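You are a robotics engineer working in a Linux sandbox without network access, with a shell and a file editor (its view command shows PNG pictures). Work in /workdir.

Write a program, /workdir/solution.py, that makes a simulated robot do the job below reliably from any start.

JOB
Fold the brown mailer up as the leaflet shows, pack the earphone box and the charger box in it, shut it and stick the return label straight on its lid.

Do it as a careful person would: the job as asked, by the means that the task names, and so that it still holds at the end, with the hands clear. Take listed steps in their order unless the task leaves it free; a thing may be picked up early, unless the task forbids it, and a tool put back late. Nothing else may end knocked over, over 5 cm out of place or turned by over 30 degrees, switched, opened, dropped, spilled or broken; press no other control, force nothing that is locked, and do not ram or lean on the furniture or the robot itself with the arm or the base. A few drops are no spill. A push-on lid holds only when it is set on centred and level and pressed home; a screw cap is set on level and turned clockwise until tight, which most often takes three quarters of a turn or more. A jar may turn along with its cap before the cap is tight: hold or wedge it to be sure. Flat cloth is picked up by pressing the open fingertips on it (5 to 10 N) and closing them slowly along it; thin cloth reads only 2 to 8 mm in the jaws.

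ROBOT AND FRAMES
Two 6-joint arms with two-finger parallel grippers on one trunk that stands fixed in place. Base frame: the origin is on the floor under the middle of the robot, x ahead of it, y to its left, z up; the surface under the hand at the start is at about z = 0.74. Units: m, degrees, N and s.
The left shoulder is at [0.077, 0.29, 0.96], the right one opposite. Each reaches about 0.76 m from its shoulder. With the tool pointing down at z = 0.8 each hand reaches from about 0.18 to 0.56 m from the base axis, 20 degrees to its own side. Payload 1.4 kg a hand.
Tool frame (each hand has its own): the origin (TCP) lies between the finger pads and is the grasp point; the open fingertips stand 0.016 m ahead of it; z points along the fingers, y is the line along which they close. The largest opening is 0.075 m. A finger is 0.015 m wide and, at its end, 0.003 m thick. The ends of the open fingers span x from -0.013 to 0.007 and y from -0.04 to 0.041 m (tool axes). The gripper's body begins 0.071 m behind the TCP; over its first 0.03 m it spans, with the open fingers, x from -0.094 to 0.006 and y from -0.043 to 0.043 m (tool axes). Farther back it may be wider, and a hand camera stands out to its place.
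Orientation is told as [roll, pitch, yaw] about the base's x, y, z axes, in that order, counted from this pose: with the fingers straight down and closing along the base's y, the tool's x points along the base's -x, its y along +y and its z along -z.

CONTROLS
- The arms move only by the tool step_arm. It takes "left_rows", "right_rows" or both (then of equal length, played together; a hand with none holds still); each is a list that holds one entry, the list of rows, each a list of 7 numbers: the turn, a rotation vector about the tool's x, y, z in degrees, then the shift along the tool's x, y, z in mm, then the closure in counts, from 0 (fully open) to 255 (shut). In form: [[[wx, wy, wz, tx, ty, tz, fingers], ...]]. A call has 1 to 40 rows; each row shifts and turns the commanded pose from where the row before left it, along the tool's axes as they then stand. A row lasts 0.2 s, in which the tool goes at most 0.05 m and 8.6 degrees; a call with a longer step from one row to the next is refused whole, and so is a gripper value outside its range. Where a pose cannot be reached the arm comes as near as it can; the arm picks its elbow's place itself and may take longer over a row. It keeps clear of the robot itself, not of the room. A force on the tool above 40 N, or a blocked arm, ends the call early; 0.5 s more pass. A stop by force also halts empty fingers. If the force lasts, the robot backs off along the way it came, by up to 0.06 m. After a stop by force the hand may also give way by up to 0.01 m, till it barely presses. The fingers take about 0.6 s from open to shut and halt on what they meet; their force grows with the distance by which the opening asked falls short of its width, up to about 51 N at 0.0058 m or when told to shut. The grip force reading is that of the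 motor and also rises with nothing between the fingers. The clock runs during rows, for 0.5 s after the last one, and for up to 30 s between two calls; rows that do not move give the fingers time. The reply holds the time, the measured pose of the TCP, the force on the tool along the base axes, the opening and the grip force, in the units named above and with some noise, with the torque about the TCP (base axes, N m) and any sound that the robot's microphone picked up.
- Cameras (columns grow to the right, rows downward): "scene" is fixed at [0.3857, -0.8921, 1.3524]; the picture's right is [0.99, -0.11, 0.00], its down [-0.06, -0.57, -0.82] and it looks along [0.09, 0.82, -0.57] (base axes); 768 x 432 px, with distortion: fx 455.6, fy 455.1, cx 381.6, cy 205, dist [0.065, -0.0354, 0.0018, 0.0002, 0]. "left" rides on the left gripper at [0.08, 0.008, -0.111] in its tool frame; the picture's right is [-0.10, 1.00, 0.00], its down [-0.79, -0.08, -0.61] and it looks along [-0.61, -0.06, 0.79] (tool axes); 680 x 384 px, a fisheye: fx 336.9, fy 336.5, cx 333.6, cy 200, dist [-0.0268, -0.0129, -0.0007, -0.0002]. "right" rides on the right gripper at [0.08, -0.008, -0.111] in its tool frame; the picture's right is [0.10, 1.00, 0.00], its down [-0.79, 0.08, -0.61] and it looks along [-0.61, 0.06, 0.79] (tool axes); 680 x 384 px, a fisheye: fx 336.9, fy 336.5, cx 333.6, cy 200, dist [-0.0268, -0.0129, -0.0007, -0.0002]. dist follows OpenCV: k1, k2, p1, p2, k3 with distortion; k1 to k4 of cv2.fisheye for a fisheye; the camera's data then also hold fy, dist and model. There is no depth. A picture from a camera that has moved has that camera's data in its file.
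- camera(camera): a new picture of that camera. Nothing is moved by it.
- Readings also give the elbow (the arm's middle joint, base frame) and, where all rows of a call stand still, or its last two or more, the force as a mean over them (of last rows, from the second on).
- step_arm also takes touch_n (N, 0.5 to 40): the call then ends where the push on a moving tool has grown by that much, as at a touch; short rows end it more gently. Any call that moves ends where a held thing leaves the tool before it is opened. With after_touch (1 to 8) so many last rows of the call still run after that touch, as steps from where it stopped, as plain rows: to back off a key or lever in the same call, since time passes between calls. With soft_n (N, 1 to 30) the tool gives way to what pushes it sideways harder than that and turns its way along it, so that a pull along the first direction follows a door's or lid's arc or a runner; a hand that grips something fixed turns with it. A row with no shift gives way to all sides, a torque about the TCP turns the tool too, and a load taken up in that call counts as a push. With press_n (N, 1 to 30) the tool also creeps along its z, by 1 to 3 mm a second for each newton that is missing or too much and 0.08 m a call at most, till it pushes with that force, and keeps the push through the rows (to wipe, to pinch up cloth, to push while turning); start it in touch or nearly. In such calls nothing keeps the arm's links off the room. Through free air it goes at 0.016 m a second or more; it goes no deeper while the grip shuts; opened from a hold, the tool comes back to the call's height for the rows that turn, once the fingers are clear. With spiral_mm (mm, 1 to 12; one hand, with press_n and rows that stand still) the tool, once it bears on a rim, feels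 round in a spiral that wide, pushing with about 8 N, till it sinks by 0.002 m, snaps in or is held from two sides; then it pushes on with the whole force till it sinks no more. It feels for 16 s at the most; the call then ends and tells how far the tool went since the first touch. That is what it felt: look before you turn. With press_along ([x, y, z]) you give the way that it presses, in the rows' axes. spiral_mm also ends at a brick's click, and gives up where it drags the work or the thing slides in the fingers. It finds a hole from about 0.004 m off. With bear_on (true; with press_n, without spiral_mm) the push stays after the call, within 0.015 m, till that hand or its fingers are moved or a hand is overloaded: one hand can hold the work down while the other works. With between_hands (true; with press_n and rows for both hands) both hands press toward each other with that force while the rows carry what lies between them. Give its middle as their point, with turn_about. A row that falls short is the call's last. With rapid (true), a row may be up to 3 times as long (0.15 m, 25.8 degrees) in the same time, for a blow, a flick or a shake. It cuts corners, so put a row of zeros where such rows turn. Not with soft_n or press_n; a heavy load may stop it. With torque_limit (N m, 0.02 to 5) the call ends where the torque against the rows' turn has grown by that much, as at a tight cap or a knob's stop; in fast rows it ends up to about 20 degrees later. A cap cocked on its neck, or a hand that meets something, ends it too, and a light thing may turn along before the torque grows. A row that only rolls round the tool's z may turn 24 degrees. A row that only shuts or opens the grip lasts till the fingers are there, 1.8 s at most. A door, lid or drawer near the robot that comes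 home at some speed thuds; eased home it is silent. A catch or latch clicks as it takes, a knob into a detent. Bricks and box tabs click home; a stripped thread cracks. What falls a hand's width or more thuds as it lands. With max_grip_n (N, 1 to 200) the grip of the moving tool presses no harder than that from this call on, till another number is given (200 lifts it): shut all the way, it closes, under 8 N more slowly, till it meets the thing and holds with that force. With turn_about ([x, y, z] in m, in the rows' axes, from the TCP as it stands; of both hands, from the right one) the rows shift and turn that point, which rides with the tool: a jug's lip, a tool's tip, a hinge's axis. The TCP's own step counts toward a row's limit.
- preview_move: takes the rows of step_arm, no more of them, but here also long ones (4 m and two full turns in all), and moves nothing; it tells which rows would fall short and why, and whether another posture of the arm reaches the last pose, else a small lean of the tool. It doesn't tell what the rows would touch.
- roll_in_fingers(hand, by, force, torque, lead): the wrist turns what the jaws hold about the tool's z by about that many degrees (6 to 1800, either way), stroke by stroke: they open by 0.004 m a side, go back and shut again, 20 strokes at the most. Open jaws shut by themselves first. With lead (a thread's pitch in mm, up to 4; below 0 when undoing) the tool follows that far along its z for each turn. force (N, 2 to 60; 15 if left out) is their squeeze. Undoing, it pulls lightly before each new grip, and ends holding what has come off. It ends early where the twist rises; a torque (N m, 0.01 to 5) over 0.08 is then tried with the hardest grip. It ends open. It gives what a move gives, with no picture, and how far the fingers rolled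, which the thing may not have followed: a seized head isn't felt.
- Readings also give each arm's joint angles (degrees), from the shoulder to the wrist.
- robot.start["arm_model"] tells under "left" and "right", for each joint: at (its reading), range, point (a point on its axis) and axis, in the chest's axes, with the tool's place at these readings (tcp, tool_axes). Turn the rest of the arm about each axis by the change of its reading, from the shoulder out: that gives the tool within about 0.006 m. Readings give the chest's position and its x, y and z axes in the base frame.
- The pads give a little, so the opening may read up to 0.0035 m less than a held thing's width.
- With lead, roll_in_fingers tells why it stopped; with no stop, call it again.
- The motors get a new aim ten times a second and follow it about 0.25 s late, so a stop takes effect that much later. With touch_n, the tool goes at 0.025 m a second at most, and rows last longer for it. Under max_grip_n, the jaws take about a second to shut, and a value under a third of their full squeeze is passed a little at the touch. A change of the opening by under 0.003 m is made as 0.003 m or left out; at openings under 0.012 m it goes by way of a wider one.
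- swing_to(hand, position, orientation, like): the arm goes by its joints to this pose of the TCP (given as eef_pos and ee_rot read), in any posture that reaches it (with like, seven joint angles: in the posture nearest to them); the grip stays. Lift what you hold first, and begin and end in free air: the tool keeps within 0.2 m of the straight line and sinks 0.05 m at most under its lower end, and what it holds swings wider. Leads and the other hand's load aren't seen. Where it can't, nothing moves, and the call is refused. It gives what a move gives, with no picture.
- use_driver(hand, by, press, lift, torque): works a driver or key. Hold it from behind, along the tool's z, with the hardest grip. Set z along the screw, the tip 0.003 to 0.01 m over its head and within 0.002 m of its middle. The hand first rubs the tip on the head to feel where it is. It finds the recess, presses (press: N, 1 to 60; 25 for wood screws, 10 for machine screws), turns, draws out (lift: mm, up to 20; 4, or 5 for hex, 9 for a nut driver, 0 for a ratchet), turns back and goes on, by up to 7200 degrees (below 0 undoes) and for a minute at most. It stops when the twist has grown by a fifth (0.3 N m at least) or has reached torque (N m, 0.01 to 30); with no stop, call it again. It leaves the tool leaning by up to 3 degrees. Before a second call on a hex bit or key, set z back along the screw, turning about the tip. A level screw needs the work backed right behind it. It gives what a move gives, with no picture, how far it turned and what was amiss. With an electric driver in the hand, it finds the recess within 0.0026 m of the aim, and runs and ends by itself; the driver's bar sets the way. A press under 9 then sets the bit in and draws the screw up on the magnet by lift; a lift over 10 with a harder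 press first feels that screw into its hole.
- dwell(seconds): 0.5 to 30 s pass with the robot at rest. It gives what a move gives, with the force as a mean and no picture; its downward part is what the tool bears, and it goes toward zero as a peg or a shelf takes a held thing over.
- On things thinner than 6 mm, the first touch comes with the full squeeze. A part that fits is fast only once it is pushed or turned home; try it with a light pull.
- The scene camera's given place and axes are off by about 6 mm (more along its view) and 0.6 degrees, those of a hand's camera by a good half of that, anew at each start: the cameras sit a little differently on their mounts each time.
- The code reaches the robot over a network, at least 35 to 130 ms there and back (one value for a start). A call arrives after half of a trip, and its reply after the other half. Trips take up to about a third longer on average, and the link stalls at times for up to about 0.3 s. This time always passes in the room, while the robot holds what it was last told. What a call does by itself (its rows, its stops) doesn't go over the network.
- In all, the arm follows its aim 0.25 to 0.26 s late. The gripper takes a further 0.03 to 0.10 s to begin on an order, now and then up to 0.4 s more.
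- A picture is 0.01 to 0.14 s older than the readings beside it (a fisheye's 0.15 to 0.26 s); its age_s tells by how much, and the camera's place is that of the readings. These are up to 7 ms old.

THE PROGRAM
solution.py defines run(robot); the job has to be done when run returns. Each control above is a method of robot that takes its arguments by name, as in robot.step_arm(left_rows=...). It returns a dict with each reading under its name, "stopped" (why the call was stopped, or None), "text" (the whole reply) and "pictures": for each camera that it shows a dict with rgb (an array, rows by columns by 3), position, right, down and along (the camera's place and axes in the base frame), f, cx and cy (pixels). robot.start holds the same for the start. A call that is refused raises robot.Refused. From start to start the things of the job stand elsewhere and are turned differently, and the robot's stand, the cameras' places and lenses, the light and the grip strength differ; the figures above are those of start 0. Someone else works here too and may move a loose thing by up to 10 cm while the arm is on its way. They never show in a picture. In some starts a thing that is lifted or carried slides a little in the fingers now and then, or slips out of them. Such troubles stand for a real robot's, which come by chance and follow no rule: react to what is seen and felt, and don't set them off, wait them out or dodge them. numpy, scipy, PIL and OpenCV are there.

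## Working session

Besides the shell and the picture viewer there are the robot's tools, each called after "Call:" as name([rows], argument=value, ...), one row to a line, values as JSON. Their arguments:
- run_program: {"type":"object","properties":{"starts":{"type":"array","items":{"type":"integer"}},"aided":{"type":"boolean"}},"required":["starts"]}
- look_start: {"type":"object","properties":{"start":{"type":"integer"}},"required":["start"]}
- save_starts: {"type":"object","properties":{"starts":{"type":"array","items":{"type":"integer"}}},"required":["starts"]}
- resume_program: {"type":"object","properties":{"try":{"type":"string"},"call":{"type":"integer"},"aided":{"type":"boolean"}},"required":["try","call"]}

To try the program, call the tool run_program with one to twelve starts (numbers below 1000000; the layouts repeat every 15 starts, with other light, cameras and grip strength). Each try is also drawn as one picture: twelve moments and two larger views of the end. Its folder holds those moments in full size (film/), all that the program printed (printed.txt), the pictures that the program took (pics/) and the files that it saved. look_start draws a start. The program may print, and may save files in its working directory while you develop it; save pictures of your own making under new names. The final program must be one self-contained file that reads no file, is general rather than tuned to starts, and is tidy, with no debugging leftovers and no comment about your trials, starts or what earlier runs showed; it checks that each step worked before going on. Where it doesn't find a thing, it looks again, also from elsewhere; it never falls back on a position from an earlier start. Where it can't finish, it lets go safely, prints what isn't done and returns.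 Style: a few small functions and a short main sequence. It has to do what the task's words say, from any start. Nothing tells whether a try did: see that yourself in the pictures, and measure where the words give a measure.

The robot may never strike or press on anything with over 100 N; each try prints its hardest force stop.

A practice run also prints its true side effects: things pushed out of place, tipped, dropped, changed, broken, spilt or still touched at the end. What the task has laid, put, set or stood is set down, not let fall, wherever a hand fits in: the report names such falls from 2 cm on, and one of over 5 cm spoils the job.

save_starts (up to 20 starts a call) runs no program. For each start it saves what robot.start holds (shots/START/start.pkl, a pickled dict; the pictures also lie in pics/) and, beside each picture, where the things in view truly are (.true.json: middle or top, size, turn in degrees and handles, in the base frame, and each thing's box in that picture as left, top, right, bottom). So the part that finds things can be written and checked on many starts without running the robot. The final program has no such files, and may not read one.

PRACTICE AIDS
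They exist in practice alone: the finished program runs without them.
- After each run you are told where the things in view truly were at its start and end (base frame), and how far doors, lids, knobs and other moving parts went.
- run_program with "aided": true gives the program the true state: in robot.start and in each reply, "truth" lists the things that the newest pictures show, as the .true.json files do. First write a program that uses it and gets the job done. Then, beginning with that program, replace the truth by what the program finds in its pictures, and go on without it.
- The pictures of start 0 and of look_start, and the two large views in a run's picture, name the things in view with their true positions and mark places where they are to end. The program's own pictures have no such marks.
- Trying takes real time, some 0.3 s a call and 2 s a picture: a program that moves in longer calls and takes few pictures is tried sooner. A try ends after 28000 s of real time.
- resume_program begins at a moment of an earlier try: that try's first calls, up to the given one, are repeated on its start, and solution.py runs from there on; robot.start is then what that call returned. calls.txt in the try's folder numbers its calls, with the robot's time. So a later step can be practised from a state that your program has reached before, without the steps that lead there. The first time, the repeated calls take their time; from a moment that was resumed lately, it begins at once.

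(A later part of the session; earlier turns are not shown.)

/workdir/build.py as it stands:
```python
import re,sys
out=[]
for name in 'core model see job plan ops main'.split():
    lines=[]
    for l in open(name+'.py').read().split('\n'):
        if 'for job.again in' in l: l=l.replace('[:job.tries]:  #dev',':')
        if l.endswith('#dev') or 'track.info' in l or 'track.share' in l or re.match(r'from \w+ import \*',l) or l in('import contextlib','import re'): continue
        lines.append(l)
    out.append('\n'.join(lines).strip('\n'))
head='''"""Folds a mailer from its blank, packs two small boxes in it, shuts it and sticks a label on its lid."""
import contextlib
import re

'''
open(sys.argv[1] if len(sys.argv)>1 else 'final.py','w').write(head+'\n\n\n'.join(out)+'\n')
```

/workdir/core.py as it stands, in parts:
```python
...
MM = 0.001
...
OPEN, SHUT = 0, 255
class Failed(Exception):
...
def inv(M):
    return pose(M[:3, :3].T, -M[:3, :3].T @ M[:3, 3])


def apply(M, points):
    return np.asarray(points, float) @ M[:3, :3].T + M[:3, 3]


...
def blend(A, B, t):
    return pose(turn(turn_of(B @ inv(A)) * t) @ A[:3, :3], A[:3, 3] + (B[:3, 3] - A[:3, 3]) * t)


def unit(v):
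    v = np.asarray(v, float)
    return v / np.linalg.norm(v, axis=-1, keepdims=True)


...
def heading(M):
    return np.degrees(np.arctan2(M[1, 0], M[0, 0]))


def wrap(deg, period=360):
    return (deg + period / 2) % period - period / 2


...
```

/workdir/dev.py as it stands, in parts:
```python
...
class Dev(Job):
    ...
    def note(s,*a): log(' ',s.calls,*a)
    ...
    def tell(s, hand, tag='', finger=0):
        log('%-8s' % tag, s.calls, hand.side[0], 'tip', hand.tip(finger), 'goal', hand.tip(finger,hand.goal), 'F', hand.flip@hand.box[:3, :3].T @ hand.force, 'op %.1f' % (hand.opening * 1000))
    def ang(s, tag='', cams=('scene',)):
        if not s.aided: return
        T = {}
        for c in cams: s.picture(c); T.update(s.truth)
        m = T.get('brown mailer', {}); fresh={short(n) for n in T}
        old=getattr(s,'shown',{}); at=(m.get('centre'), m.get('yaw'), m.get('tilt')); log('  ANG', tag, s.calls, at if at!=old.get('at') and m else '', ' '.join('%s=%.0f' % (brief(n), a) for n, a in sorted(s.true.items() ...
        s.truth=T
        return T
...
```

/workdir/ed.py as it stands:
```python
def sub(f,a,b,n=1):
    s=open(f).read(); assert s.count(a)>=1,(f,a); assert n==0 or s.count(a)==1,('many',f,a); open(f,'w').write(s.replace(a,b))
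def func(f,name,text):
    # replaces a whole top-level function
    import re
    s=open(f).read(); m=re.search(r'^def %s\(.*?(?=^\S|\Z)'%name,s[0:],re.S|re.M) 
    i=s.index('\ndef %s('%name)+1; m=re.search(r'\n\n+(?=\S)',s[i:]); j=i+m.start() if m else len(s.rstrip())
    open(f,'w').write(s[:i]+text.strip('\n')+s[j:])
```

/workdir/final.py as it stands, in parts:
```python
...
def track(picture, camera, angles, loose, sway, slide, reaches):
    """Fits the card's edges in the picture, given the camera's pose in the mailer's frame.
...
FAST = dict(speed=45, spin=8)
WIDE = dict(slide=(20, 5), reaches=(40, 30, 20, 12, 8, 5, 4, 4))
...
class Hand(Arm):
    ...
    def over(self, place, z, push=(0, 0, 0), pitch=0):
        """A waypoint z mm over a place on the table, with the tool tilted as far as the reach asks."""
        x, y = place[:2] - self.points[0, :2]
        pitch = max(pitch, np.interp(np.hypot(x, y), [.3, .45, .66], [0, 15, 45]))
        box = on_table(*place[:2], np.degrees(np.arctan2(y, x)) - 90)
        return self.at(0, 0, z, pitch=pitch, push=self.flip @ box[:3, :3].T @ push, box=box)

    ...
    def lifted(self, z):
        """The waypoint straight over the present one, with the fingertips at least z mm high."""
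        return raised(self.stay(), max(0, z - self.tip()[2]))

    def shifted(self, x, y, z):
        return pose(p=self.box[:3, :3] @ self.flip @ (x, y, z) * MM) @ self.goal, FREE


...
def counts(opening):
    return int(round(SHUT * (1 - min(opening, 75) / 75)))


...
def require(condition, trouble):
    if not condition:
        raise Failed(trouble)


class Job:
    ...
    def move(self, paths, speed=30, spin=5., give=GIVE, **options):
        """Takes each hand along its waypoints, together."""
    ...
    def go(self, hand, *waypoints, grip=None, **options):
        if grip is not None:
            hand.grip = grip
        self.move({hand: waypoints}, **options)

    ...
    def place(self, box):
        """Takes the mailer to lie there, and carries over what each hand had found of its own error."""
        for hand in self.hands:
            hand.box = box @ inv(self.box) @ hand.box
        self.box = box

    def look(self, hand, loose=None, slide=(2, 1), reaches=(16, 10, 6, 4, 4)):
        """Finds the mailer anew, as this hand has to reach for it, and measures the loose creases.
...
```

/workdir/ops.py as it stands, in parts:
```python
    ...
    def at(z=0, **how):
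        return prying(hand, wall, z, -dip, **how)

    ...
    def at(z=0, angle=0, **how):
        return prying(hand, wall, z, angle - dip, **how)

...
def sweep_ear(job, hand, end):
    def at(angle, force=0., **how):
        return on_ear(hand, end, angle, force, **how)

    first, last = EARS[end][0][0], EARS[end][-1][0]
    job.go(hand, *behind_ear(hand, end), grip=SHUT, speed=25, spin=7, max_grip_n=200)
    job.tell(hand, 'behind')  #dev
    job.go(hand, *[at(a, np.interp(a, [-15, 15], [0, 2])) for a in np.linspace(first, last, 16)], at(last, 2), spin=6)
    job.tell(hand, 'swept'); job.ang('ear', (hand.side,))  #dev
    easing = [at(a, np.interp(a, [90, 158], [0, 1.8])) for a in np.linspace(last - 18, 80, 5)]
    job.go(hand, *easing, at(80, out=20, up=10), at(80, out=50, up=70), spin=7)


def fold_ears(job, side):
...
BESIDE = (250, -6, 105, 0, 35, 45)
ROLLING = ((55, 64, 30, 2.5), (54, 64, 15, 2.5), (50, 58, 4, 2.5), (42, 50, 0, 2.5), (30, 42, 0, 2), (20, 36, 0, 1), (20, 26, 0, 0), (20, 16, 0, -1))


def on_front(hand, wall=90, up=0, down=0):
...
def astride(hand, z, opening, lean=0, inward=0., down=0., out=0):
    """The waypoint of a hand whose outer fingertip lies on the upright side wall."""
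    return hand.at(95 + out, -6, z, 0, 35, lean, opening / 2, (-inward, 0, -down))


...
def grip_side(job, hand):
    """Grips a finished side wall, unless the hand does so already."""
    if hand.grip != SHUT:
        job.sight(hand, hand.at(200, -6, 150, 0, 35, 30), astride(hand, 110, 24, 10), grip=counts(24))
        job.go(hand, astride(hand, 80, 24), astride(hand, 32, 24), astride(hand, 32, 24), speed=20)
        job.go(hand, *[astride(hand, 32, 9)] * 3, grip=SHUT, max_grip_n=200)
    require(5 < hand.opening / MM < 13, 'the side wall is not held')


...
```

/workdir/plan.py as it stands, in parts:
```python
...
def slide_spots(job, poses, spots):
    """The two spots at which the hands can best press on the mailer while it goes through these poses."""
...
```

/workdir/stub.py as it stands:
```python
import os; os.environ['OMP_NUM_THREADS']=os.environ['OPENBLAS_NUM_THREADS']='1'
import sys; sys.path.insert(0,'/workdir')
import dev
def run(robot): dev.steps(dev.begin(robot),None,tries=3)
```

```bash
cd /workdir && awk '/DONE stand the back/{p=1} /DONE turn the left/{p=0} p' runs/093_start1055/log.txt | cut -c1-230; grep -n "FAILED" runs/093_start1055/log.txt; echo; grep -h -A1 "^half" runs/0[89]*/log.txt | grep ANG | sed 's/.*ANG *[0-9]* //' | cut -c1-120 | head -90
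```

```text
== DONE stand the back wall up (cpu 2) resume at 238 t 367.4
  239 best pose [ 420. -200.] -90 cost 1 now 14 room 17 @20 clear 23 support 14 free 88
look 242 r  164 0.85 d [-1.8 -0.2 -0.6] box [ 419. -222.] -95 true [ 413. -222.] -95.0 back 79(?) front 75(?)
behind   243 r tip [116.7  86.8  11.8] goal [115.9  86.9  14.1] F [ 1.5  2.5 -1. ] op 0.0
swept    244 r tip [55.8 54.8 10.6] goal [52.4 50.9 10. ] F [ 0.8 -3.3  1.3] op 0.0
  ANG ear 245 ([0.414, -0.222, 0.742], -95.0, 0) back=54 Lbacke=-7 Lfronte=-38 Rbacke=172
behind   247 r tip [107.1 -93.7  11.5] goal [107.8 -91.6  14.4] F [1.1 0.4 1.1] op 0.0
swept    248 r tip [ 56.2 -45.9   9.3] goal [ 56.6 -39.6  10. ] F [ 1.7  2.8 -0.6] op 0.0
  ANG ear 249  back=58 front=83 Rbacke=90 Rfronte=170
look 253 r  134 0.64 d [ 3.7 -1.7 -0. ] box [ 419. -219.] -95 true [ 414. -222.] -95.0 back 57(?) front 82(?) Rbacke 84(90) Rfronte 84(88)
  ANG ears 254  Rfronte=88
  256 ear out right back ear ['0/2595', '0/3090']
  256 ear out right front ear ['0/1393', '0/3012']
== DONE turn the right ears in (cpu 5) resume at 255 t 402.4
look 259 r  205 0.75 d [ 0.6 -0.9  0.7] box [ 420. -218.] -95 true [ 414. -222.] -95.0 
look 264 l  105 0.78 d [3.1 1.7 1.2] box [ 416. -221.] -95 true [ 414. -222.] -95.0 back 57(?) front 78(?)
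behind   265 l tip [120.5  91.2  16.2] goal [115.9  86.8  14.1] F [-0.4  4.3 -1.5] op 0.0
swept    266 l tip [56.6 60.9 17.6] goal [52.4 50.9 10. ] F [ 2.3 -2.1  1.2] op 0.0
  ANG ear 267 ([0.419, -0.221, 0.742], -96.0, 0) Lbacke=171
behind   269 l tip [108.  -91.7  14.8] goal [107.5 -92.4  14.1] F [-1.3  0.2  0.3] op 0.0
swept    270 l tip [ 94.7 -43.4   7.7] goal [ 56.6 -39.6  10. ] F [14.1 -2.9  5. ] op 0.0
  ANG ear 271 ([0.439, -0.234, 0.741], -102.0, 0) front=92 Lbacke=90 Lfronte=54
look 275 l  193 0.80 d [  7.7 -53.8  -0.4] box [ 443. -236.] -103 true [ 439. -235.] -103.0 back 59(?) front 81(92) Lbacke 86(?) Lfronte 84(18)
look 278 l  118 0.72 d [ 0.7 -3.   1.1] box [ 447. -238.] -102 true [ 439. -235.] -103.0 back 59(?) front 92(?) Lbacke 86(90) Lfronte 84(18)
  ANG ears 279 ([0.439, -0.235, 0.741], -103.0, 0) Lfronte=18
  281 ear out left back ear ['0/2561', '0/3059']
  281 ear out left front ear ['0/927', '0/2741']
131:!! FAILED 291 a move was stopped ['fold_left_side:368', 'shift_for:791', 'slide:196', 'move:40', 'move:138']
153:!! FAILED 343 the left side has not rolled over ['fold_left_side:373', 'latch_side:334', 'require:85']
174:!! FAILED 393 the left side has not rolled over ['fold_left_side:373', 'latch_side:334', 'require:85']

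([0.442, -0.217, 0.742], -111.0, 0) back=80 Lbacke=74 Linner=11 Louter=40 Ltop=12 lid=6
([0.403, -0.133, 0.742], -93.0, 0) back=84 Lbacke=79 Linner=9 Louter=41 Ltop=10
([0.399, -0.12, 0.742], -94.0, 1) Ltop=83 Rinner=9 Router=39 Rtop=10
([0.4, -0.172, 0.742], -100.0, 0) back=82 Lbacke=76 Linner=9 Louter=40 Ltop=10 lid=3
([0.398, -0.159, 0.742], -100.0, 1) back=86 Rinner=9 Router=37 Rtop=14
([0.379, -0.158, 0.742], -100.0, 0) back=82 Lbacke=77 Linner=9 Louter=41 Ltop=10 lid=2
([0.372, -0.147, 0.763], -100.0, 1) 
([0.431, -0.243, 0.741], -109.0, 0) back=82 Lbacke=76 Linner=10 Louter=40 Ltop=10 lid=4
([0.434, -0.232, 0.742], -109.0, 0) Rinner=9 Router=39 Rtop=11
([0.44, -0.207, 0.742], -105.0, 0) back=83 Lbacke=78 Linner=9 Louter=42 Ltop=10 lid=2
([0.442, -0.195, 0.742], -105.0, 1) back=86 Rinner=14 Router=25 Rtop=31
([0.367, -0.108, 0.743], -95.0, 1) back=81 Lbacke=75 Linner=10 Louter=41 Ltop=10 lid=4
([0.383, -0.091, 0.742], -90.0, 0) back=86 Linner=98 Ltop=82 Rinner=16 Router=26 Rtop=25
([0.388, -0.165, 0.742], -99.0, 0) back=82 Lbacke=76 Linner=10 Louter=39 Ltop=11 lid=3
([0.392, -0.14, 0.744], -95.0, 2) Rinner=8 Router=41 Rtop=9
([0.399, -0.177, 0.742], -100.0, 0) back=83 Lbacke=77 Linner=9 Louter=40 Ltop=11 lid=2
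([0.398, -0.165, 0.742], -99.0, 1) back=85 Rinner=14 Router=27 Rtop=27
([0.402, -0.183, 0.742], -100.0, 0) back=83 Lbacke=78 Linner=9 Louter=42 Ltop=10 lid=2
([0.403, -0.169, 0.742], -99.0, 0) back=88 Rinner=9 Router=38 Rtop=10
([0.394, -0.176, 0.742], -100.0, 0) back=83 Lbacke=77 Linner=9 Louter=40 Ltop=10 lid=2
([0.411, -0.154, 0.742], -100.0, 0) Rinner=13 Router=23 Rtop=34
([0.383, -0.145, 0.742], -93.0, 0) back=83 Lbacke=77 Linner=9 Louter=41 Ltop=11 lid=2
([0.401, -0.129, 0.742], -94.0, 0) Ltop=82 Rinner=9 Router=39 Rtop=10
([0.4, -0.136, 0.742], -95.0, 0) back=83 Lbacke=77 Linner=9 Louter=40 Ltop=11 lid=2
([0.435, -0.188, 0.742], -105.0, 0) back=82 Lbacke=77 Linner=9 Louter=42 Ltop=10 lid=2
([0.438, -0.177, 0.742], -105.0, 1) back=88 Rinner=9 Router=40 Rtop=10
([0.376, -0.131, 0.742], -93.0, 0) back=83 Lbacke=78 Linner=9 Louter=41 Ltop=10 lid=2
([0.395, -0.107, 0.742], -94.0, 1) back=86 Rinner=15 Router=22 Rtop=34
([0.374, -0.121, 0.742], -93.0, 1) back=82 Lbacke=76 Linner=9 Louter=41 Ltop=10 lid=4
([0.383, -0.117, 0.742], -90.0, 1) back=88 Rinner=9 Router=41 Rtop=10
([0.405, -0.17, 0.741], -100.0, 0) back=83 Lbacke=78 Linner=9 Louter=42 Ltop=10 lid=2
([0.419, -0.149, 0.742], -99.0, 1) Rinner=9 Router=39 Rtop=10
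([0.367, -0.108, 0.742], -94.0, 1) back=83 Linner=8 Louter=41 Ltop=10 lid=2
([0.385, -0.093, 0.742], -90.0, 0) Rinner=9 Router=39 Rtop=10
([0.407, -0.169, 0.742], -99.0, 0) back=84 Linner=9 Louter=42 Ltop=10
([0.421, -0.163, 0.742], -98.0, 0) Rinner=9 Router=39 Rtop=10
([0.445, -0.189, 0.745], -105.0, 4) back=85 Lfronte=34 Linner=14 Louter=21 Ltop=39 lid=3
([0.45, -0.185, 0.742], -106.0, 0) back=80 lid=5
([0.372, -0.123, 0.742], -96.0, 0) back=82 Linner=8 Louter=42 Ltop=9 lid=3
([0.395, -0.116, 0.742], -95.0, 0) Rinner=8 Router=41 Rtop=9
([0.402, -0.17, 0.742], -100.0, 0) back=84 Linner=9 Louter=42 Ltop=10
([0.421, -0.146, 0.742], -98.0, 0) Rinner=8 Router=41 Rtop=9
```

```bash
cd /workdir && for f in runs/0[789]*/log.txt; do awk -v f=$f '/^squeeze/{printf "\n%s %s op%s |", substr(f,6,14), $3, $NF; s=1; next} s&&/ANG/{for(i=1;i<=NF;i++) if($i~/inner|top/) printf " %s",$i; next} s&&/^press/{printf " P%s",$NF; next} s&&/click/{printf " CLICK"; next} /DONE|FAILED/{if(s&&/FAILED/) printf " FAILED"; s=0}' $f; done | cut -c1-170 | tail -120
```

```text
075_start215/l l op8.5 | Linner=106 Ltop=75 P9.2 CLICK P9.4 Linner=99 Ltop=82
075_start215/l r op8.5 | Rinner=110 Rtop=70 CLICK P9.4 Rinner=99 Rtop=81
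075_start219/l l op8.5 | Linner=110 Ltop=70 P9.1 Linner=106 Ltop=74 CLICK P9.6 Linner=99 Ltop=81
075_start219/l r op8.6 | Rinner=106 Rtop=74 CLICK P9.4 Rinner=100 Rtop=81
077_start210/l l op8.4 | Linner=111 Ltop=70 P9.3 Linner=103 Ltop=77 CLICK P9.6 Linner=100 Ltop=80
077_start210/l r op8.7 | Rinner=104 Rtop=76 CLICK P9.6 Rinner=100 Rtop=80
077_start211/l l op8.4 | Linner=110 Ltop=70 CLICK P9.3 Linner=100 Ltop=81
077_start211/l r op8.7 | Rinner=104 Rtop=77 CLICK P9.3 Rinner=100 Rtop=81
077_start212/l l op8.5 | Linner=110 Ltop=70 P9.2 Linner=106 Ltop=75 CLICK P9.2 Linner=100 Ltop=80
077_start212/l r op8.8 | Rinner=103 Rtop=77 CLICK P9.5 Rinner=100 Rtop=81
080_start223/l l op10.0 | Linner=107 Ltop=70 P9.9 FAILED
080_start224/l l op8.6 | Linner=99 Ltop=81
080_start224/l r op8.6 | Rinner=105 Rtop=75 CLICK P9.3 Rinner=100 Rtop=80
081_start220/l l op8.4 | Linner=111 Ltop=70 P9.2 Linner=102 Ltop=79 CLICK P9.5 Linner=100 Ltop=80
081_start220/l r op8.6 | Rinner=100 Rtop=80
081_start221/l l op8.6 | Linner=106 Ltop=74 P9.0 CLICK P9.4 Linner=100 Ltop=80
081_start221/l r op2.0 | P3.1 P3.1 P3.1 P3.1 P3.1 CLICK Linner=102 Ltop=79
081_start221/l r op2.0 | P2.7 P2.7 P2.7 P2.7 P2.7 CLICK CLICK
081_start222/l l op8.6 | Linner=110 Ltop=70 P9.3 Linner=105 Ltop=75 CLICK P9.4 Linner=99 Ltop=81
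081_start222/l r op8.6 | Rinner=108 Rtop=73 CLICK P9.4 Rinner=100 Rtop=80
081_start238/l l op8.4 | Linner=111 Ltop=69 CLICK P9.4 Linner=100 Ltop=80
081_start238/l r op8.4 | Rinner=111 Rtop=69 CLICK P9.4 Rinner=100 Rtop=80
082_start234/l l op8.6 | Linner=106 Ltop=74 P9.2 P9.2 Linner=102 Ltop=78 CLICK P9.7 Linner=100 Ltop=80
082_start234/l r op8.6 | Rinner=106 Rtop=74 CLICK P9.2 Rinner=100 Rtop=80
082_start236/l l op8.6 | Linner=111 Ltop=69 P9.3 Linner=102 Ltop=78 CLICK P9.3 Linner=100 Ltop=80
082_start236/l r op8.6 | Rinner=104 Rtop=76 CLICK P9.3 Rinner=100 Rtop=80
082_start247/l l op8.7 | Linner=110 Ltop=71 P9.3 Linner=102 Ltop=78 CLICK P9.6 Linner=100 Ltop=80
082_start247/l r op8.7 | Rinner=107 Rtop=73 P9.3 Rinner=104 Rtop=76 CLICK P9.3 Rinner=100 Rtop=80
083_start300/l l op8.6 | Linner=112 Ltop=68 P9.1 Linner=110 Ltop=70 CLICK P9.3 Linner=100 Ltop=81
083_start300/l r op8.7 | Rinner=105 Rtop=76 P9.3 Rinner=103 Rtop=77 CLICK P9.7 Rinner=100 Rtop=80
083_start301/l l op8.7 | Linner=108 Ltop=72 P9.2 CLICK P9.4 Linner=100 Ltop=80
083_start301/l r op8.7 | Rinner=109 Rtop=71 CLICK P9.5 Rinner=100 Rtop=80
083_start302/l l op8.6 | Linner=110 Ltop=70 P9.2 Linner=108 Ltop=72 P9.2 Linner=104 Ltop=77 CLICK P9.4 Linner=100 Ltop=80
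083_start302/l r op8.6 | Rinner=110 Rtop=70 P9.6 Rinner=100 Rtop=80 CLICK P9.6
083_start304/l l op8.4 | Linner=112 P9.1 P9.1 P9.1 P9.1 P9.1 CLICK Linner=84 Ltop=50 Linner=107 Ltop=58
083_start304/l l op8.4 | Linner=120 Ltop=59 P9.1 P9.1 P9.1 Linner=119 Ltop=61 P9.1 P9.1 CLICK Linner=86 Ltop=47 Linner=108 Ltop=56
083_start304/l l op8.4 | Linner=122 P8.7 Linner=120 Ltop=60 P9.1 P9.1 P9.1 P9.1 Linner=118 Ltop=62 CLICK CLICK
084_start305/l l op8.6 | Linner=111 Ltop=69 P9.2 Linner=102 Ltop=78 CLICK P9.5 Linner=100 Ltop=81
084_start305/l r op8.8 | Rinner=103 Rtop=77 CLICK P9.7 Rinner=100 Rtop=80
084_start306/l l op8.7 | Linner=110 Ltop=70 P9.5 Linner=102 Ltop=78 CLICK P9.6 Linner=100 Ltop=80
084_start306/l r op8.5 | Rinner=110 Rtop=70 P9.5 Rinner=102 Rtop=79 CLICK P9.6 Rinner=100 Rtop=80
084_start308/l l op8.6 | Linner=110 Ltop=70 P9.2 Linner=104 Ltop=76 CLICK P9.2 Linner=100 Ltop=80
084_start308/l r op8.4 | Rinner=110 Rtop=70 P9.2 Rinner=102 Rtop=78 CLICK P9.7 Rinner=100 Rtop=80
084_start319/l l op8.6 | Linner=100 Ltop=80
084_start319/l r op8.6 | Rinner=107 Rtop=73 P9.3 Rinner=104 Rtop=76 P9.5 Rinner=100 Rtop=80 P9.5 P9.3 P9.3 CLICK FAILED
084_start319/l r op8.6 | Rtop=82 P9.3 Ltop=82 P9.3 P9.3 P9.3 P9.3 CLICK CLICK
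085_start1000/ l op8.8 |
085_start1000/ r op8.4 | P9.5 CLICK P9.1
085_start1001/ l op8.5 | P9.2 CLICK P9.5
085_start1001/ r op8.5 | CLICK P9.2
085_start1002/ l op8.5 | P9.2 CLICK P9.2
085_start1002/ r op8.5 | CLICK P9.6
085_start1003/ l op8.5 | P9.2 CLICK P9.2
085_start1003/ r op8.5 | P9.2 CLICK P9.2
085_start1008/ l op8.6 | P9.2 CLICK P9.3
085_start1008/ r op8.9 | P9.3 CLICK P9.5
085_start1009/ l op8.5 | P9.4 P9.4 CLICK P9.4
085_start1009/ r op8.7 | P9.4 CLICK P9.4
085_start1012/ l op8.9 | P9.2 CLICK P9.2
085_start1012/ r op8.5 | P9.2 CLICK P9.2
085_start1014/ l op8.5 | P9.2 CLICK P9.2
085_start1014/ r op2.2 | FAILED
085_start1014/ r op2.2 | FAILED
085_start1014/ r op2.2 | FAILED
086_start1014/ l op8.5 | Linner=105 Ltop=75 P9.2 CLICK P9.2 Linner=100 Ltop=80
086_start1014/ r op8.5 | Rinner=110 Rtop=71 CLICK P9.4 Rinner=100 Rtop=80
089_start1015/ l op8.4 | P9.3 CLICK P9.3
089_start1015/ r op8.7 | P9.3 P9.3 CLICK P9.6
089_start1016/ l op8.6 | P9.0 P9.4 CLICK P9.4
089_start1016/ r op8.6 |
089_start1017/ l op8.5 | P9.2 CLICK P9.2
089_start1017/ r op8.5 | CLICK P9.2
089_start1018/ l op8.8 | P8.8 P8.8 P8.8 P8.8 P8.8 CLICK CLICK
089_start1018/ l op8.4 |
089_start1018/ r op8.4 | P9.0 CLICK P9.2
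089_start1023/ l op8.9 | CLICK P9.6
089_start1023/ r op8.9 | CLICK P9.2
089_start1024/ l op8.5 | P9.2 CLICK P9.2
089_start1024/ r op8.5 | P9.2 P9.6 CLICK P9.6
089_start1027/ l op8.5 |
089_start1027/ r op8.5 | CLICK P9.2
089_start1029/ l op8.4 | P9.2 CLICK P9.5
089_start1029/ r op8.6 | CLICK P9.2
089_start1040/ l op8.7 | P9.2 CLICK P9.3
089_start1040/ r op9.5 | P9.9 P10.0 P10.0 P10.3 CLICK P9.6
089_start1041/ l op8.5 | P9.2 CLICK P9.5
089_start1041/ r op8.8 | P8.8 P8.8 P8.8 P8.8 P8.8 CLICK CLICK
089_start1041/ r op8.5 |
090_start1032/ l op8.7 | P9.2 P9.2 CLICK P9.2
090_start1032/ r op8.7 | CLICK P9.5
090_start1034/ l op8.6 | P9.2 P9.2 CLICK P9.2
090_start1034/ r op8.6 | P9.2 P9.2 CLICK P9.2
090_start1035/ l op8.6 | P9.2 CLICK P9.2
090_start1035/ r op8.6 | CLICK P9.4
090_start1036/ l op8.6 | P9.2 CLICK P9.3
090_start1036/ r op8.7 | P9.3 CLICK P9.4
090_start1037/ l op8.5 | P9.2 CLICK P9.4
090_start1037/ r op8.6 |
090_start1038/ l op8.6 | P9.3 CLICK P9.6
090_start1038/ r op8.6 | CLICK P9.6
090_start1043/ l op8.3 | CLICK P9.4
090_start1043/ r op8.5 | P9.2 CLICK P9.4
090_start1044/ l op8.6 | P9.4 CLICK P9.4
090_start1044/ r op8.6 | CLICK P9.4
090_start1056/ l op8.6 | P9.1 CLICK P9.4
090_start1056/ r op8.5 | P9.3 CLICK P9.4
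093_start1049/ l op8.6 | Linner=105 Ltop=76 P9.4 Linner=102 Ltop=78 CLICK P9.4 Linner=100 Ltop=80
093_start1049/ r op8.8 | Rinner=111 Rtop=69 P8.8 P8.8 P8.8 P8.8 P8.8 CLICK FAILED
093_start1049/ r op8.7 |
093_start1055/ l op0.0 | Linner=67 Ltop=42 FAILED
093_start1055/ l op0.0 | FAILED
093_start1058/ l op8.6 | Linner=110 Ltop=70 P9.3 Linner=105 Ltop=75 CLICK P9.3 Linner=100 Ltop=81
093_start1058/ r op8.6 | Rinner=101 Rtop=80 CLICK P9.3
093_start1064/ l op8.4 | Linner=111 Ltop=69 P9.1 P9.3 Linner=101 Ltop=79 CLICK P9.5
093_start1064/ r op8.5 | Rinner=107 Rtop=73 P9.2 Rinner=104 Rtop=76 P9.3 Rinner=100 Rtop=80 CLICK P9.3
```

```bash
cd /workdir && cat > /tmp/sw.py <<'E'
import re,glob,numpy as np
rows=[]
for f in sorted(glob.glob('runs/0[789]*/log.txt')):
    if int(f[5:8])<75: continue
    for l in open(f):
        if l.startswith('swept'):
            a=[np.array(x.split(),float) for x in re.findall(r'\[([^\]]*)\]',l)]
            rows.append((np.linalg.norm((a[0]-a[1])[:2]),f[5:19],l.split()[2],a[0],a[2]))
rows.sort(key=lambda r:-r[0])
print(len(rows))
for r in rows[:14]: print('%.1f'%r[0],*r[1:])
print(np.percentile([r[0] for r in rows],[50,90,95]))
E
python3 /tmp/sw.py; grep -h "FAILED" runs/08[3-9]*/log.txt runs/09*/log.txt | sed 's/!! FAILED [0-9]* //; s/:[0-9]*//g' | sort | uniq -c | sort -rn | cut -c1-200; awk '$1>=264 && $1<=274' runs/093_start1055/trace.txt | cut -c1-200; awk '$1>=255 && $1<=263' runs/093_start1055/trace.txt | cut -c1-200
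```

```text
53
38.3 093_start1055/ l [ 94.7 -43.4   7.7] [14.1 -2.9  5. ]
16.5 090_start1032/ r [ 53.1 -55.7  11.6] [2.5 1.  0.7]
11.0 090_start1032/ r [58.2 60.3 14.8] [ 0.6 -1.8  0.4]
10.8 093_start1055/ l [56.6 60.9 17.6] [ 2.3 -2.1  1.2]
10.4 090_start1037/ l [58.4 59.4 13.7] [ 2.4 -4.4  0.3]
9.7 090_start1034/ l [59.3 57.7 12.4] [ 3.1 -3.4  1.9]
9.1 090_start1056/ l [57.7 58.3 12.7] [ 2.9 -3.5  0.9]
8.9 093_start1049/ l [58.4 57.5 13.9] [ 2.7 -3.2  0.8]
8.9 090_start1044/ l [57.6 58.1 13.4] [ 0.6 -1.8  0.2]
8.8 090_start1032/ l [57.8 57.8 16.2] [-0.3 -1.6  1.2]
8.5 090_start1037/ r [ 55.  -47.9  10.7] [ 1.4  1.7 -0.8]
8.3 093_start1064/ l [56.4 58.2 14.1] [ 0.8 -1.9  0.1]
8.0 090_start1038/ l [56.7 57.6 14.6] [ 2.3 -2.7  0.9]
7.9 090_start1043/ l [56.5 57.6 12.8] [ 3.1 -2.9  0.7]
[ 6.38905314  9.57053628 10.9258629 ]
      5 the front wall does not come up ['pry']
      4 the right tabs have not clicked home ['fold_right_side', 'latch_side', 'require']
      4 the left tabs have not clicked home ['fold_left_side', 'latch_side', 'require']
      4 a move was stopped ['fold_left_side', 'shift_for', 'slide', 'move', 'move']
      3 the right side has not rolled over ['fold_right_side', 'latch_side', 'require']
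      2 the left side has not rolled over ['fold_left_side', 'latch_side', 'require']
      2 the left ears do not stay in ['fold_ears', 'require']
      2 a place is out of reach ['fold_right_side', 'raise_side', 'move', 'move']
      1 the side wall is not held ['pack', 'bring_round', 'grip_side', 'require']
      1 the side wall is not held ['fold_right_side', 'grip_side', 'require']
      1 the right ears do not stay in ['fold_ears', 'require']
      1 the mailer is not to be seen ['fold_right_side', 'grip_side', 'sight']
      1 the flap does not stay folded ['fold_flap', 'require']
      1 the charger box has slipped out ['pack', 'require']
      1 the charger box has slipped in the fingers ['pack', 'lay_in', 'slip_of', 'require']
      1 the charger box does not lie in the mailer ['pack', 'lay_in', 'require']
      1 a place is out of reach ['pack', 'take_box', 'go', 'move', 'move', 'require']
      1 a place is out of reach ['pack', 'sight', 'go', 'move', 'move']
      1 a move was stopped ['pry', 'go', 'move', 'move']
      1 a move was stopped ['pack', 'pick_up', 'park', 'drag', 'go', 'move', 'move']
      1 a move was stopped ['lay_out', 'slide', 'move', 'move']
      1 a move was stopped ['fold_ears', 'go', 'move', 'move']
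265 417.9 step move l tip [120.5  91.2  16.2] goal [115.9  86.8  14.1] F [-0.4  4.3 -1.5] op 0.0 q [32. 68. 62. 12. 65. 55.]
266 422.6 step move l tip [56.6 60.9 17.6] goal [52.4 50.9 10. ] F [ 2.3 -2.1  1.2] op 0.0 q [46. 61. 75.  3. 97. 85.]
268 425.1 step move l tip [152.3  27.1  89.2] goal [150.7  26.8  92. ] F [-1.6  0.3 -1.3] op 0.0 q [34. 41. 95.  7. 75. 75.]
269 430.4 step move l tip [108.  -91.7  14.8] goal [107.5 -92.4  14.1] F [-1.3  0.2  0.3] op 0.0 q [ 61.  43.  99.   6.  95. -27.]
270 435.3 step move l tip [ 94.7 -43.4   7.7] goal [ 56.6 -39.6  10. ] F [14.1 -2.9  5. ] op 0.0 q [44. 62. 66. 30. 61. -5.]
272 437.9 step move l tip [151.6 -22.4  79.4] goal [151.6 -22.   80. ] F [-0.1  0.6 -2.2] op 0.0 q [ 38.  38.  96.   9.  61. -13.]
273 439.4 step move l tip [190.5   0.4 119.6] goal [189.9   0.1 120. ] F [ 0.6 -0.6 -0.5] op 0.0 q [ 39.  40.  75.  43.  71. -40.]
274 440.2 step move l tip [190.6   0.6 119.5] goal [189.9   0.1 120. ] F [ 0.6 -1.9 -0.1] op 0.0 q [ 39.  40.  75.  43.  71. -40.]
255 402.4 step move r tip [193.3  -1.9 118.9] goal [193.5  -1.9 119.6] F [ 0.4  1.  -1.4] op 0.0 q [-25.  24. 100.  61.  62. -95.]
257 403.8 step move r tip [151.5  -1.2  89.3] goal [150.    0.2  90. ] F [0.4 0.4 0.4] op 74.9 q [ -18.   27.  102.   60.   63. -105.]
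258 404.6 step move r tip [151.1  -1.4  89.2] goal [150.    0.2  90. ] F [-0.1 -0.6  0.7] op 74.9 q [ -18.   27.  102.   60.   63. -105.]
260 408.2 step move r tip [149.8  -2.6   0. ] goal [150.   0.   3.] F [ 0.9 -1.3 15.8] op 74.9 q [ -17.   38.  108.   43.   64. -105.]
261 410.9 step move l tip [204.1  -1.2  72.1] goal [203.3  -1.1  72.9] F [ 0.  0. -1.] op 74.9 q [ 34.  43.  82.  37.  60. -59.]
262 412.1 step move l tip [191.3  -1.6  98.6] goal [190.1  -0.1  99.9] F [ 0.5 -1.3 -1.3] op 74.9 q [ 38.  41.  78.  39.  71. -40.]
263 412.9 step move l tip [191.   -1.5  99.1] goal [190.1  -0.1  99.9] F [ 1.1  0.4 -1.4] op 74.9 q [ 38.  41.  78.  39.  71. -40.]
```

```bash
cd /workdir && ls runs/093_start1055/ | grep -i "look_02[67]"; ls runs/093_start1055/pics | sed -n 1,400p | grep "png" | tr '\n' ' '; cat mont.py
```

```text
look_0264.jpg
look_0275.jpg
look_0278.jpg
000_left.png 000_right.png 000_scene.png 001_scene.png 005_right.png 009_right.png 012_right.png 016_right.png 020_right.png 023_right.png 027_right.png 030_right.png 034_right.png 040_left.png 044_left.png 047_left.png 052_left.png 056_left.png 059_left.png 063_left.png 067_left.png 070_left.png 075_right.png 079_right.png 082_left.png 086_left.png 088_scene.png 092_left.png 095_left.png 098_left.png 111_left.png 114_left.png 127_right.png 133_right.png 140_right.png 147_right.png 154_right.png 161_right.png 168_right.png 171_right.png 176_left.png 181_right.png 184_right.png 199_right.png 203_right.png 206_right.png 218_right.png 221_right.png 225_right.png 240_right.png 243_right.png 254_left.png 258_right.png 262_right.png 265_right.png 269_left.png 275_right.png 278_right.png 282_right.png 286_right.png 290_right.png 291_right.png 293_right.png 297_right.png 302_left.png 305_left.png 310_left.png 314_left.png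 317_left.png 318_left.png 320_left.png 330_right.png 332_scene.png 333_left.png 334_right.png 347_right.png 356_right.png 362_left.png 364_left.png 369_left.png 372_left.png 378_left.png 382_left.png 385_left.png 386_scene.png 387_left.png 388_right.png 400_right.png 408_right.png 414_left.png 416_left.png 420_left.png 424_left.png 430_left.png 434_left.png 437_left.png 438_scene.png 439_left.png 440_right.png import sys,cv2,numpy as np,glob
# usage: mont.py run cols scale [patterns...]
run=sorted(glob.glob('/workdir/runs/'+sys.argv[1]+'*'))[-1]; cols=int(sys.argv[2]); sc=float(sys.argv[3]); ims=[]
for pat in sys.argv[4:]:
    crop=None
    if ':' in pat: pat,c=pat.split(':'); crop=list(map(int,c.split(',')))
    sl=slice(None)
    if '@' in pat: pat,c=pat.split('@'); sl=slice(*[int(x) if x else None for x in c.split('~')])
    for f in sorted(glob.glob(run+'/'+('' if '/' in pat else 'pics/')+pat+'.png'))[sl]:
        im=cv2.imread(f)
        if crop: im=im[crop[1]:crop[3],crop[0]:crop[2]]
        im=cv2.resize((255*(im/255.)**.7).astype(np.uint8),None,fx=sc,fy=sc,interpolation=cv2.INTER_CUBIC if sc>1 else cv2.INTER_AREA)
        cv2.putText(im,f.split('/')[-1][:-4],(3,14),0,.5,(0,255,255),1); ims.append(im)
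H=max(i.shape[0] for i in ims); W=max(i.shape[1] for i in ims)
ims=[np.pad(i,((0,H-i.shape[0]),(0,W-i.shape[1]),(0,0))) for i in ims]
while len(ims)%cols: ims.append(np.zeros_like(ims[0]))
cv2.imwrite('/workdir/pics/a.png',np.vstack([np.hstack(ims[i:i+cols]) for i in range(0,len(ims),cols)]))
```

```bash
cd /workdir && grep -n "force on the tool passed" runs/0[789]*/log.txt | cut -c1-130; for f in $(grep -l "a move was stopped \['fold_left_side:[0-9]*', 'shift_for" runs/0[89]*/log.txt); do d=$(dirname $f); for n in $(grep "a move was stopped \['fold_left_side:[0-9]*', 'shift_for" $f | awk '{print $3}'); do echo $d $n; grep -B4 "FAILED $n " $f | grep "spots\|look" | cut -c1-150; awk -v n=$n '$1>=n-1 && $1<=n' $d/trace.txt | cut -c1-190; done; done; python3 mont.py 093_start1055 2 1 302_left 305_left 310_left 318_left
```

```text
runs/075_start218/log.txt:32:  NOTE 126 169.4 ['stopped in row 1 (right hand): the force on the tool passed its limit at 40 N (the
runs/080_start223/log.txt:107:  NOTE 277 420.3 ['stopped in row 4 (left hand): the force on the tool passed its limit at 40 N (the
runs/082_start234/log.txt:245:  NOTE 566 791.5 ['stopped in row 2 (right hand): the force on the tool passed its limit at 40 N (th
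runs/082_start234/log.txt:256:  NOTE 598 840.2 ['stopped in row 7 (right hand): the force on the tool passed its limit at 40 N (th
runs/082_start236/log.txt:234:  NOTE 548 729.4 ['stopped in row 2 (right hand): the force on the tool passed its limit at 40 N (th
runs/082_start236/log.txt:245:  NOTE 580 773.9 ['stopped in row 32 (right hand): the force on the tool passed its limit at 40 N (t
runs/082_start236/log.txt:252:  NOTE 599 800.8 ['stopped in row 33 (right hand): the force on the tool passed its limit at 40 N (t
runs/082_start247/log.txt:228:  NOTE 531 752.4 ['stopped in row 2 (left hand): the force on the tool passed its limit at 40 N (the
runs/082_start247/log.txt:240:  NOTE 563 802.7 ['stopped in row 17 (right hand): the force on the tool passed its limit at 40 N (t
runs/084_start305/log.txt:100:  NOTE 249 389.1 ['stopped in row 18 (left hand): the force on the tool passed its limit at 40 N (th
runs/084_start305/log.txt:116:  NOTE 288 466.7 ['stopped in row 13 (left hand): the force on the tool passed its limit at 40 N (th
runs/089_start1015/log.txt:194:  NOTE 508 749.0 ['stopped in row 2 (right hand): the force on the tool passed its limit at 40 N (t
runs/089_start1018/log.txt:112:  NOTE 298 526.0 ['stopped in row 13 (left hand): the force on the tool passed its limit at 40 N (t
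runs/090_start1032/log.txt:26:  NOTE 97 135.0 ['stopped in row 13 (left hand): the force on the tool passed its limit at 40 N (the
runs/093_start1055/log.txt:130:  NOTE 291 466.3 ['stopped in row 5 (left hand): the force on the tool passed its limit at 40 N (th
runs/093_start1058/log.txt:102:  NOTE 244 386.1 ['stopped in row 8 (left hand): the force on the tool passed its limit at 40 N (th
runs/084_start305 288
  285 spots [-215.  -10.  190.  -10.] cost 0
287 463.5 step move l tip [216.1 -14.5   3.2] goal [215.1 -10.6   3.9] F [ 1.8 -1.   8.7] op 0.0 q [44. 51. 83. 29. 91. -1.]
287 463.5 step move r tip [188.9 -11.7   0.6] goal [189.6 -10.    2.3] F [-0.   0.1  6.2] op 0.0 q [-21.  39. 105.  32.  92.   1.]
288 466.7 step move l tip [270.2  57.    1.3] goal [276.5  66.8   3.9] F [0.5 0.9 0.3] op 0.0 q [34. 53. 79. 26. 90. -2.]
288 466.7 step move r tip [123.5 -21.5   1.7] goal [117.6 -24.6   2.3] F [0.1 1.  2.8] op 0.0 q [-11.  37. 110.  31.  93.   1.]
runs/089_start1018 298
  295 spots [-215.  -10.  155.  -30.] cost 0
297 522.8 step move l tip [216.3 -14.5   2.6] goal [215.2 -10.1   3. ] F [-0.6  1.   7.4] op 0.0 q [43. 45. 93. 29. 89. -2.]
297 522.8 step move r tip [152.  -30.8   2.4] goal [154.5 -29.4   3.6] F [ 0.1 -0.9  9.2] op 0.0 q [-11.  35. 115.  30.  89.   3.]
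298 526.0 step move l tip [192.1 116.9  -0.3] goal [187.  128.2   3. ] F [-1.   0.4  0.6] op 0.0 q [35. 56. 75. 21. 89. -2.]
298 526.0 step move r tip [151.1 -16.1   3.2] goal [151.6 -20.8   3.6] F [0.4 1.  1.8] op 0.0 q [-11.  35. 112.  30.  90.   3.]
runs/093_start1055 291
  285 spots [-215.  -10.  215.  -10.] cost 0
look 290 r  85 0.71 d [-11.3  -1.6   0.3] box [ 449. -200.] -105 true [ 442. -200.] -105.0 
291 466.3 step move l tip [248.5 -17.2   1.8] goal [253.4 -14.1   5.1] F [-0.  -2.9  0.3] op 0.0 q [31. 54. 78. 26. 91. -2.]
291 466.3 step move r tip [183.9 -17.2   2. ] goal [175.8 -20.5   2.8] F [-0.9  0.2  0.4] op 0.0 q [-12.  37. 109.  32.  91.   1.]
runs/093_start1058 244
  242 spots [-215.  -10.  155.  -30.] cost 8
243 384.0 step move l tip [216.2 -12.7 108.7] goal [215.4 -10.6 109.1] F [ 2.  -3.1 -0.6] op 0.0 q [43. 32. 88. 51. 90.  2.]
243 384.0 step move r tip [154.  -32.9 109.7] goal [154.5 -30.4 111. ] F [ 1.  -0.6  0.4] op 0.0 q [ -8.  19. 110.  55.  92.   2.]
244 386.1 step move l tip [216.9 -14.4   4.1] goal [215.3 -10.6   2.4] F [-0.2  0.5  0.2] op 0.0 q [44. 42. 98. 32. 90.  2.]
244 386.1 step move r tip [153.3 -32.1   3.4] goal [154.5 -30.4   4. ] F [0.5 0.5 0.8] op 0.0 q [ -8.  33. 119.  32.  92.   2.]
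```

View /workdir/pics/a.png

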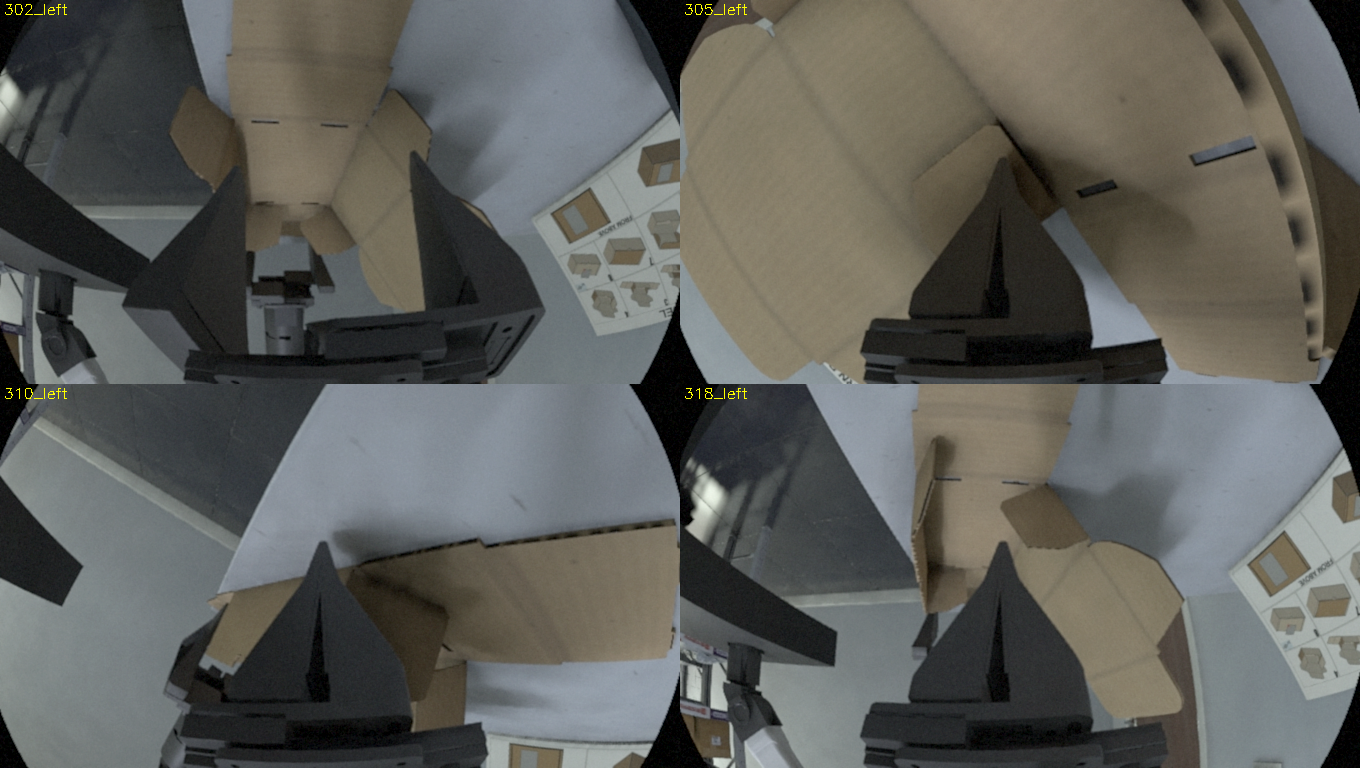

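```bash
cd /workdir && cat > /tmp/e.py <<'E'
from ed import *
sub('ops.py', """    job.tell(hand, 'swept'); job.ang('ear', (hand.side,))  #dev
""", """    short = np.linalg.norm((hand.now - hand.goal)[:2, 3]) / MM
    job.tell(hand, 'swept'); job.ang('ear', (hand.side,))  #dev
""")
sub('ops.py', """    job.go(hand, *easing, at(80, out=20, up=10), at(80, out=50, up=70), spin=7)
""", """    job.go(hand, *easing, at(80, out=20, up=10), at(80, out=50, up=70), spin=7)
    require(short < 24, f'the {hand.side} {end} ear has jammed')
""")
func('ops.py', 'latch_side', '''def press_tabs(job, hand, forces):
    """Drags a side's inner wall down in a light grip, harder and harder; tells whether both its tabs have clicked."""
    job.go(hand, *[astride(hand, 22, 9)] * 3, grip=SHUT, max_grip_n=9)
    for down in forces:
        if job.heard.count('click') < 2:
            with contextlib.suppress(Stopped):
                job.go(hand, astride(hand, 20, 9, down=down), give=.17)
            job.tell(hand, 'press', 5); job.ang('', (hand.side,))  #dev
    job.go(hand, astride(hand, 20, 9))
    return job.heard.count('click') > 1


def latch_side(job, hand):
    """Rolls the inner wall over the ears, squeezes the two layers together and presses the tabs into their slots."""
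    names = [f'{hand.side} {name}' for name in ('outer', 'top', 'inner', 'front ear', 'back ear')]
    job.heard, stood = '', job.angles.get(names[0], 0) > 84
    for z, opening, lean, down in ROLLING:
        job.go(hand, *[astride(hand, z, opening, lean, 1.5 * (z > 25), down)] * 2, grip=counts(opening))
        if opening in (50, 26): job.tell(hand, 'astride', opening / 2); job.ang('', (hand.side,))  #dev
    job.go(hand, *[astride(hand, 22, 9, down=-1)] * 3, grip=SHUT, max_grip_n=200)
    job.tell(hand, 'squeeze', 5); job.ang('', (hand.side,))  #dev
    require(hand.opening > .0065, f'the {hand.side} side has not rolled over')
    job.angles.update(zip(names, (50, 50, 80, 88, 88)))
    if not press_tabs(job, hand, PRESSES[:3]):
        job.go(hand, *[astride(hand, 22, 14)] * 2, grip=counts(14))
        job.tell(hand, 'eased', 7); job.ang('', (hand.side,))  #dev
        require(press_tabs(job, hand, PRESSES) or stood, f'the {hand.side} tabs have not clicked home')
    job.angles.update(zip(names, (90, 81, 99, 90, 90)))
''')
sub('ops.py', """(20, 26, 0, 0), (20, 16, 0, -1))
""", """(20, 26, 0, 0), (20, 16, 0, -1))
PRESSES = (11.5, 15, 18.5, 22, 24)
""")
sub('ops.py', """astride(hand, 110, 24, 10), grip=counts(24))
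        job.go(hand, astride(hand, 80, 24), astride(hand, 32, 24), astride(hand, 32, 24), speed=20)
""", """astride(hand, 110, 30, 10, out=10), grip=counts(30))
        job.go(hand, *[astride(hand, z, 30, out=10) for z in (80, 32, 32)], speed=20)
""")
func('plan.py', 'slide', '''def stroke(job, goal, force):
    """Drags the mailer toward a pose by the fingertips that press on it, and takes it to have nearly kept up with them."""
    start, tip, shares = job.box, (.0065, 0, .016), np.linspace(0, 1, 7)
    tracks = {h: np.array([apply(blend(start, goal, t) @ inv(start) @ h.goal, tip) for t in shares]) for h in job.hands}
    try:
        job.move({h: [h.over(b, 3, .55 * force * unit(b - a + 1e-9) - (0, 0, force)) for a, b in zip(track, track[1:])]
                  + [h.over(track[-1], 3, (0, 0, -force))] for h, track in tracks.items()}, speed=15)
    finally:
        gone = shares[np.argmin(sum(np.linalg.norm(track - apply(h.now, tip), axis=1) for h, track in tracks.items()))]
        job.place(blend(start, goal, .85 * gone))
        job.note('stroke to', goal[:2, 3] / MM, round(heading(goal)), '%.2f' % gone)  #dev


def slide(job, path, spots, force=7):
    """Presses a fingertip of each hand on the card and slides the mailer along the path, stroke by stroke."""
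    def distance(A, B):
        return np.linalg.norm(apply(A, spots) - apply(B, spots), axis=1).max() / MM

    for hand in job.hands:
        hand.grip = SHUT
    for _ in range(12):
        if distance(job.box, path[-1]) < 12:
            return
        ahead = path[np.argmin([distance(job.box, P) for P in path]):]
        goal = [P for i, P in enumerate(ahead) if i == 0 or distance(job.box, P) < 170 and abs(wrap(heading(P) - heading(job.box))) < 38][-1]
        chosen = slide_spots(job, np.array([blend(job.box, goal, t) for t in (0, .5, 1)]), spots)
        job.move({h: [h.lifted(110), h.over(apply(job.box, chosen[h]), 110)] for h in job.hands}, max_grip_n=200, **FAST)
        try:
            job.move({h: [h.over(apply(job.box, chosen[h]), z, (0, 0, -f)) for z, f in ((25, 0), (14, 0), (8, 0), (3, 1), (3, 4), (3, force))]
                      for h in job.hands}, speed=35, spin=7)
            for _ in range(3):
                stroke(job, goal, force)
                seen = job.look(job.right, **WIDE) or job.look(job.left, **WIDE)
                if not seen or distance(goal, path[-1]) > 1 or not 7 < distance(job.box, goal) < 40:
                    break
        except Stopped:
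            seen = False
        job.move({h: [h.shifted(0, 0, 0), h.shifted(0, 0, 110)] for h in job.hands})
        require(seen or job.look(job.right, **WIDE), 'the mailer was lost from sight')
    raise Failed('the mailer does not slide')
''')
E
PYTHONPATH=. python3 /tmp/e.py && python3 build.py && python3 /tmp/lint.py; sed -n 1,306p core.py | grep -n "class \|def take_up" -A12 | sed -n 1,70p; sed "s/,None,/,'fold the right side',/" stub.py > solution.py
```

```text
unused top ['run']
unused methods Failed []
unused methods Stopped []
unused methods Lost []
unused methods Arm []
unused methods Site []
unused methods Hand []
unused methods Job []
unused attrs set()
undefined []
long []
big [(24, 'pry'), (25, 'lead_flap'), (25, 'park'), (26, 'slide'), (27, 'calibrate'), (28, 'look'), (35, 'track'), (40, 'move')]
21:class Failed(Exception):
22-    pass
23-
24-
25:class Stopped(Failed):
26-    pass
27-
28-
29:class Lost(Failed):
30-    pass
31-
32-
33-# ---------------------------------------------------------------- geometry
34-
35-def turn(vector):
36-    return cv2.Rodrigues(np.asarray(vector, float))[0]
37-
38-
39-def turn_of(R):
40-    return Rotation.from_matrix(R[:3, :3]).as_rotvec()
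41-
--
110:class Arm:
111-    """Kinematics of one arm, with the calibration from read to true joint angles."""
112-
113-    def __init__(self, start, side):
114-        model, real = start['arm_model'][side], [0, 1, 3, 4, 5, 6]
115-        chest = np.array(start['chest position'])
116-        self.side = side
117-        self.sign = 1 if side == 'left' else -1
118-        self.q0 = np.radians(model['at'])[real]
119-        self.range = np.radians(model['range'])[real]
120-        self.points = np.array(model['point'])[real] + chest
121-        self.axes = unit(np.array(model['axis'])[real])
122-        self.tool = pose(frame(model['tool_axes']), model['tcp'] + chest)
--
175:    def take_up(self):
176-        """Goes on from where the arm stands, after its commanded pose was set to that."""
177-        self.aim, self.wanted = self.reading, self.q
178-        self.lead, self.push, self.extra = np.zeros((3, 6))
179-
180-    def deflection(self, q, wrench, point):
181-        """How far the joints give under a force and torque at this point of the tool."""
182-        F, axes, points = self.chain(q)
183-        return (np.cross(axes, apply(F, point) - points) @ wrench[:3] + axes @ wrench[3:]) / STIFFNESS
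184-
185-    def bent(self, M, push):
186-        """The pose that has to be commanded for the tool to push like this at the pose M."""
187-        q = self.ik(M, self.q0)[0]
```

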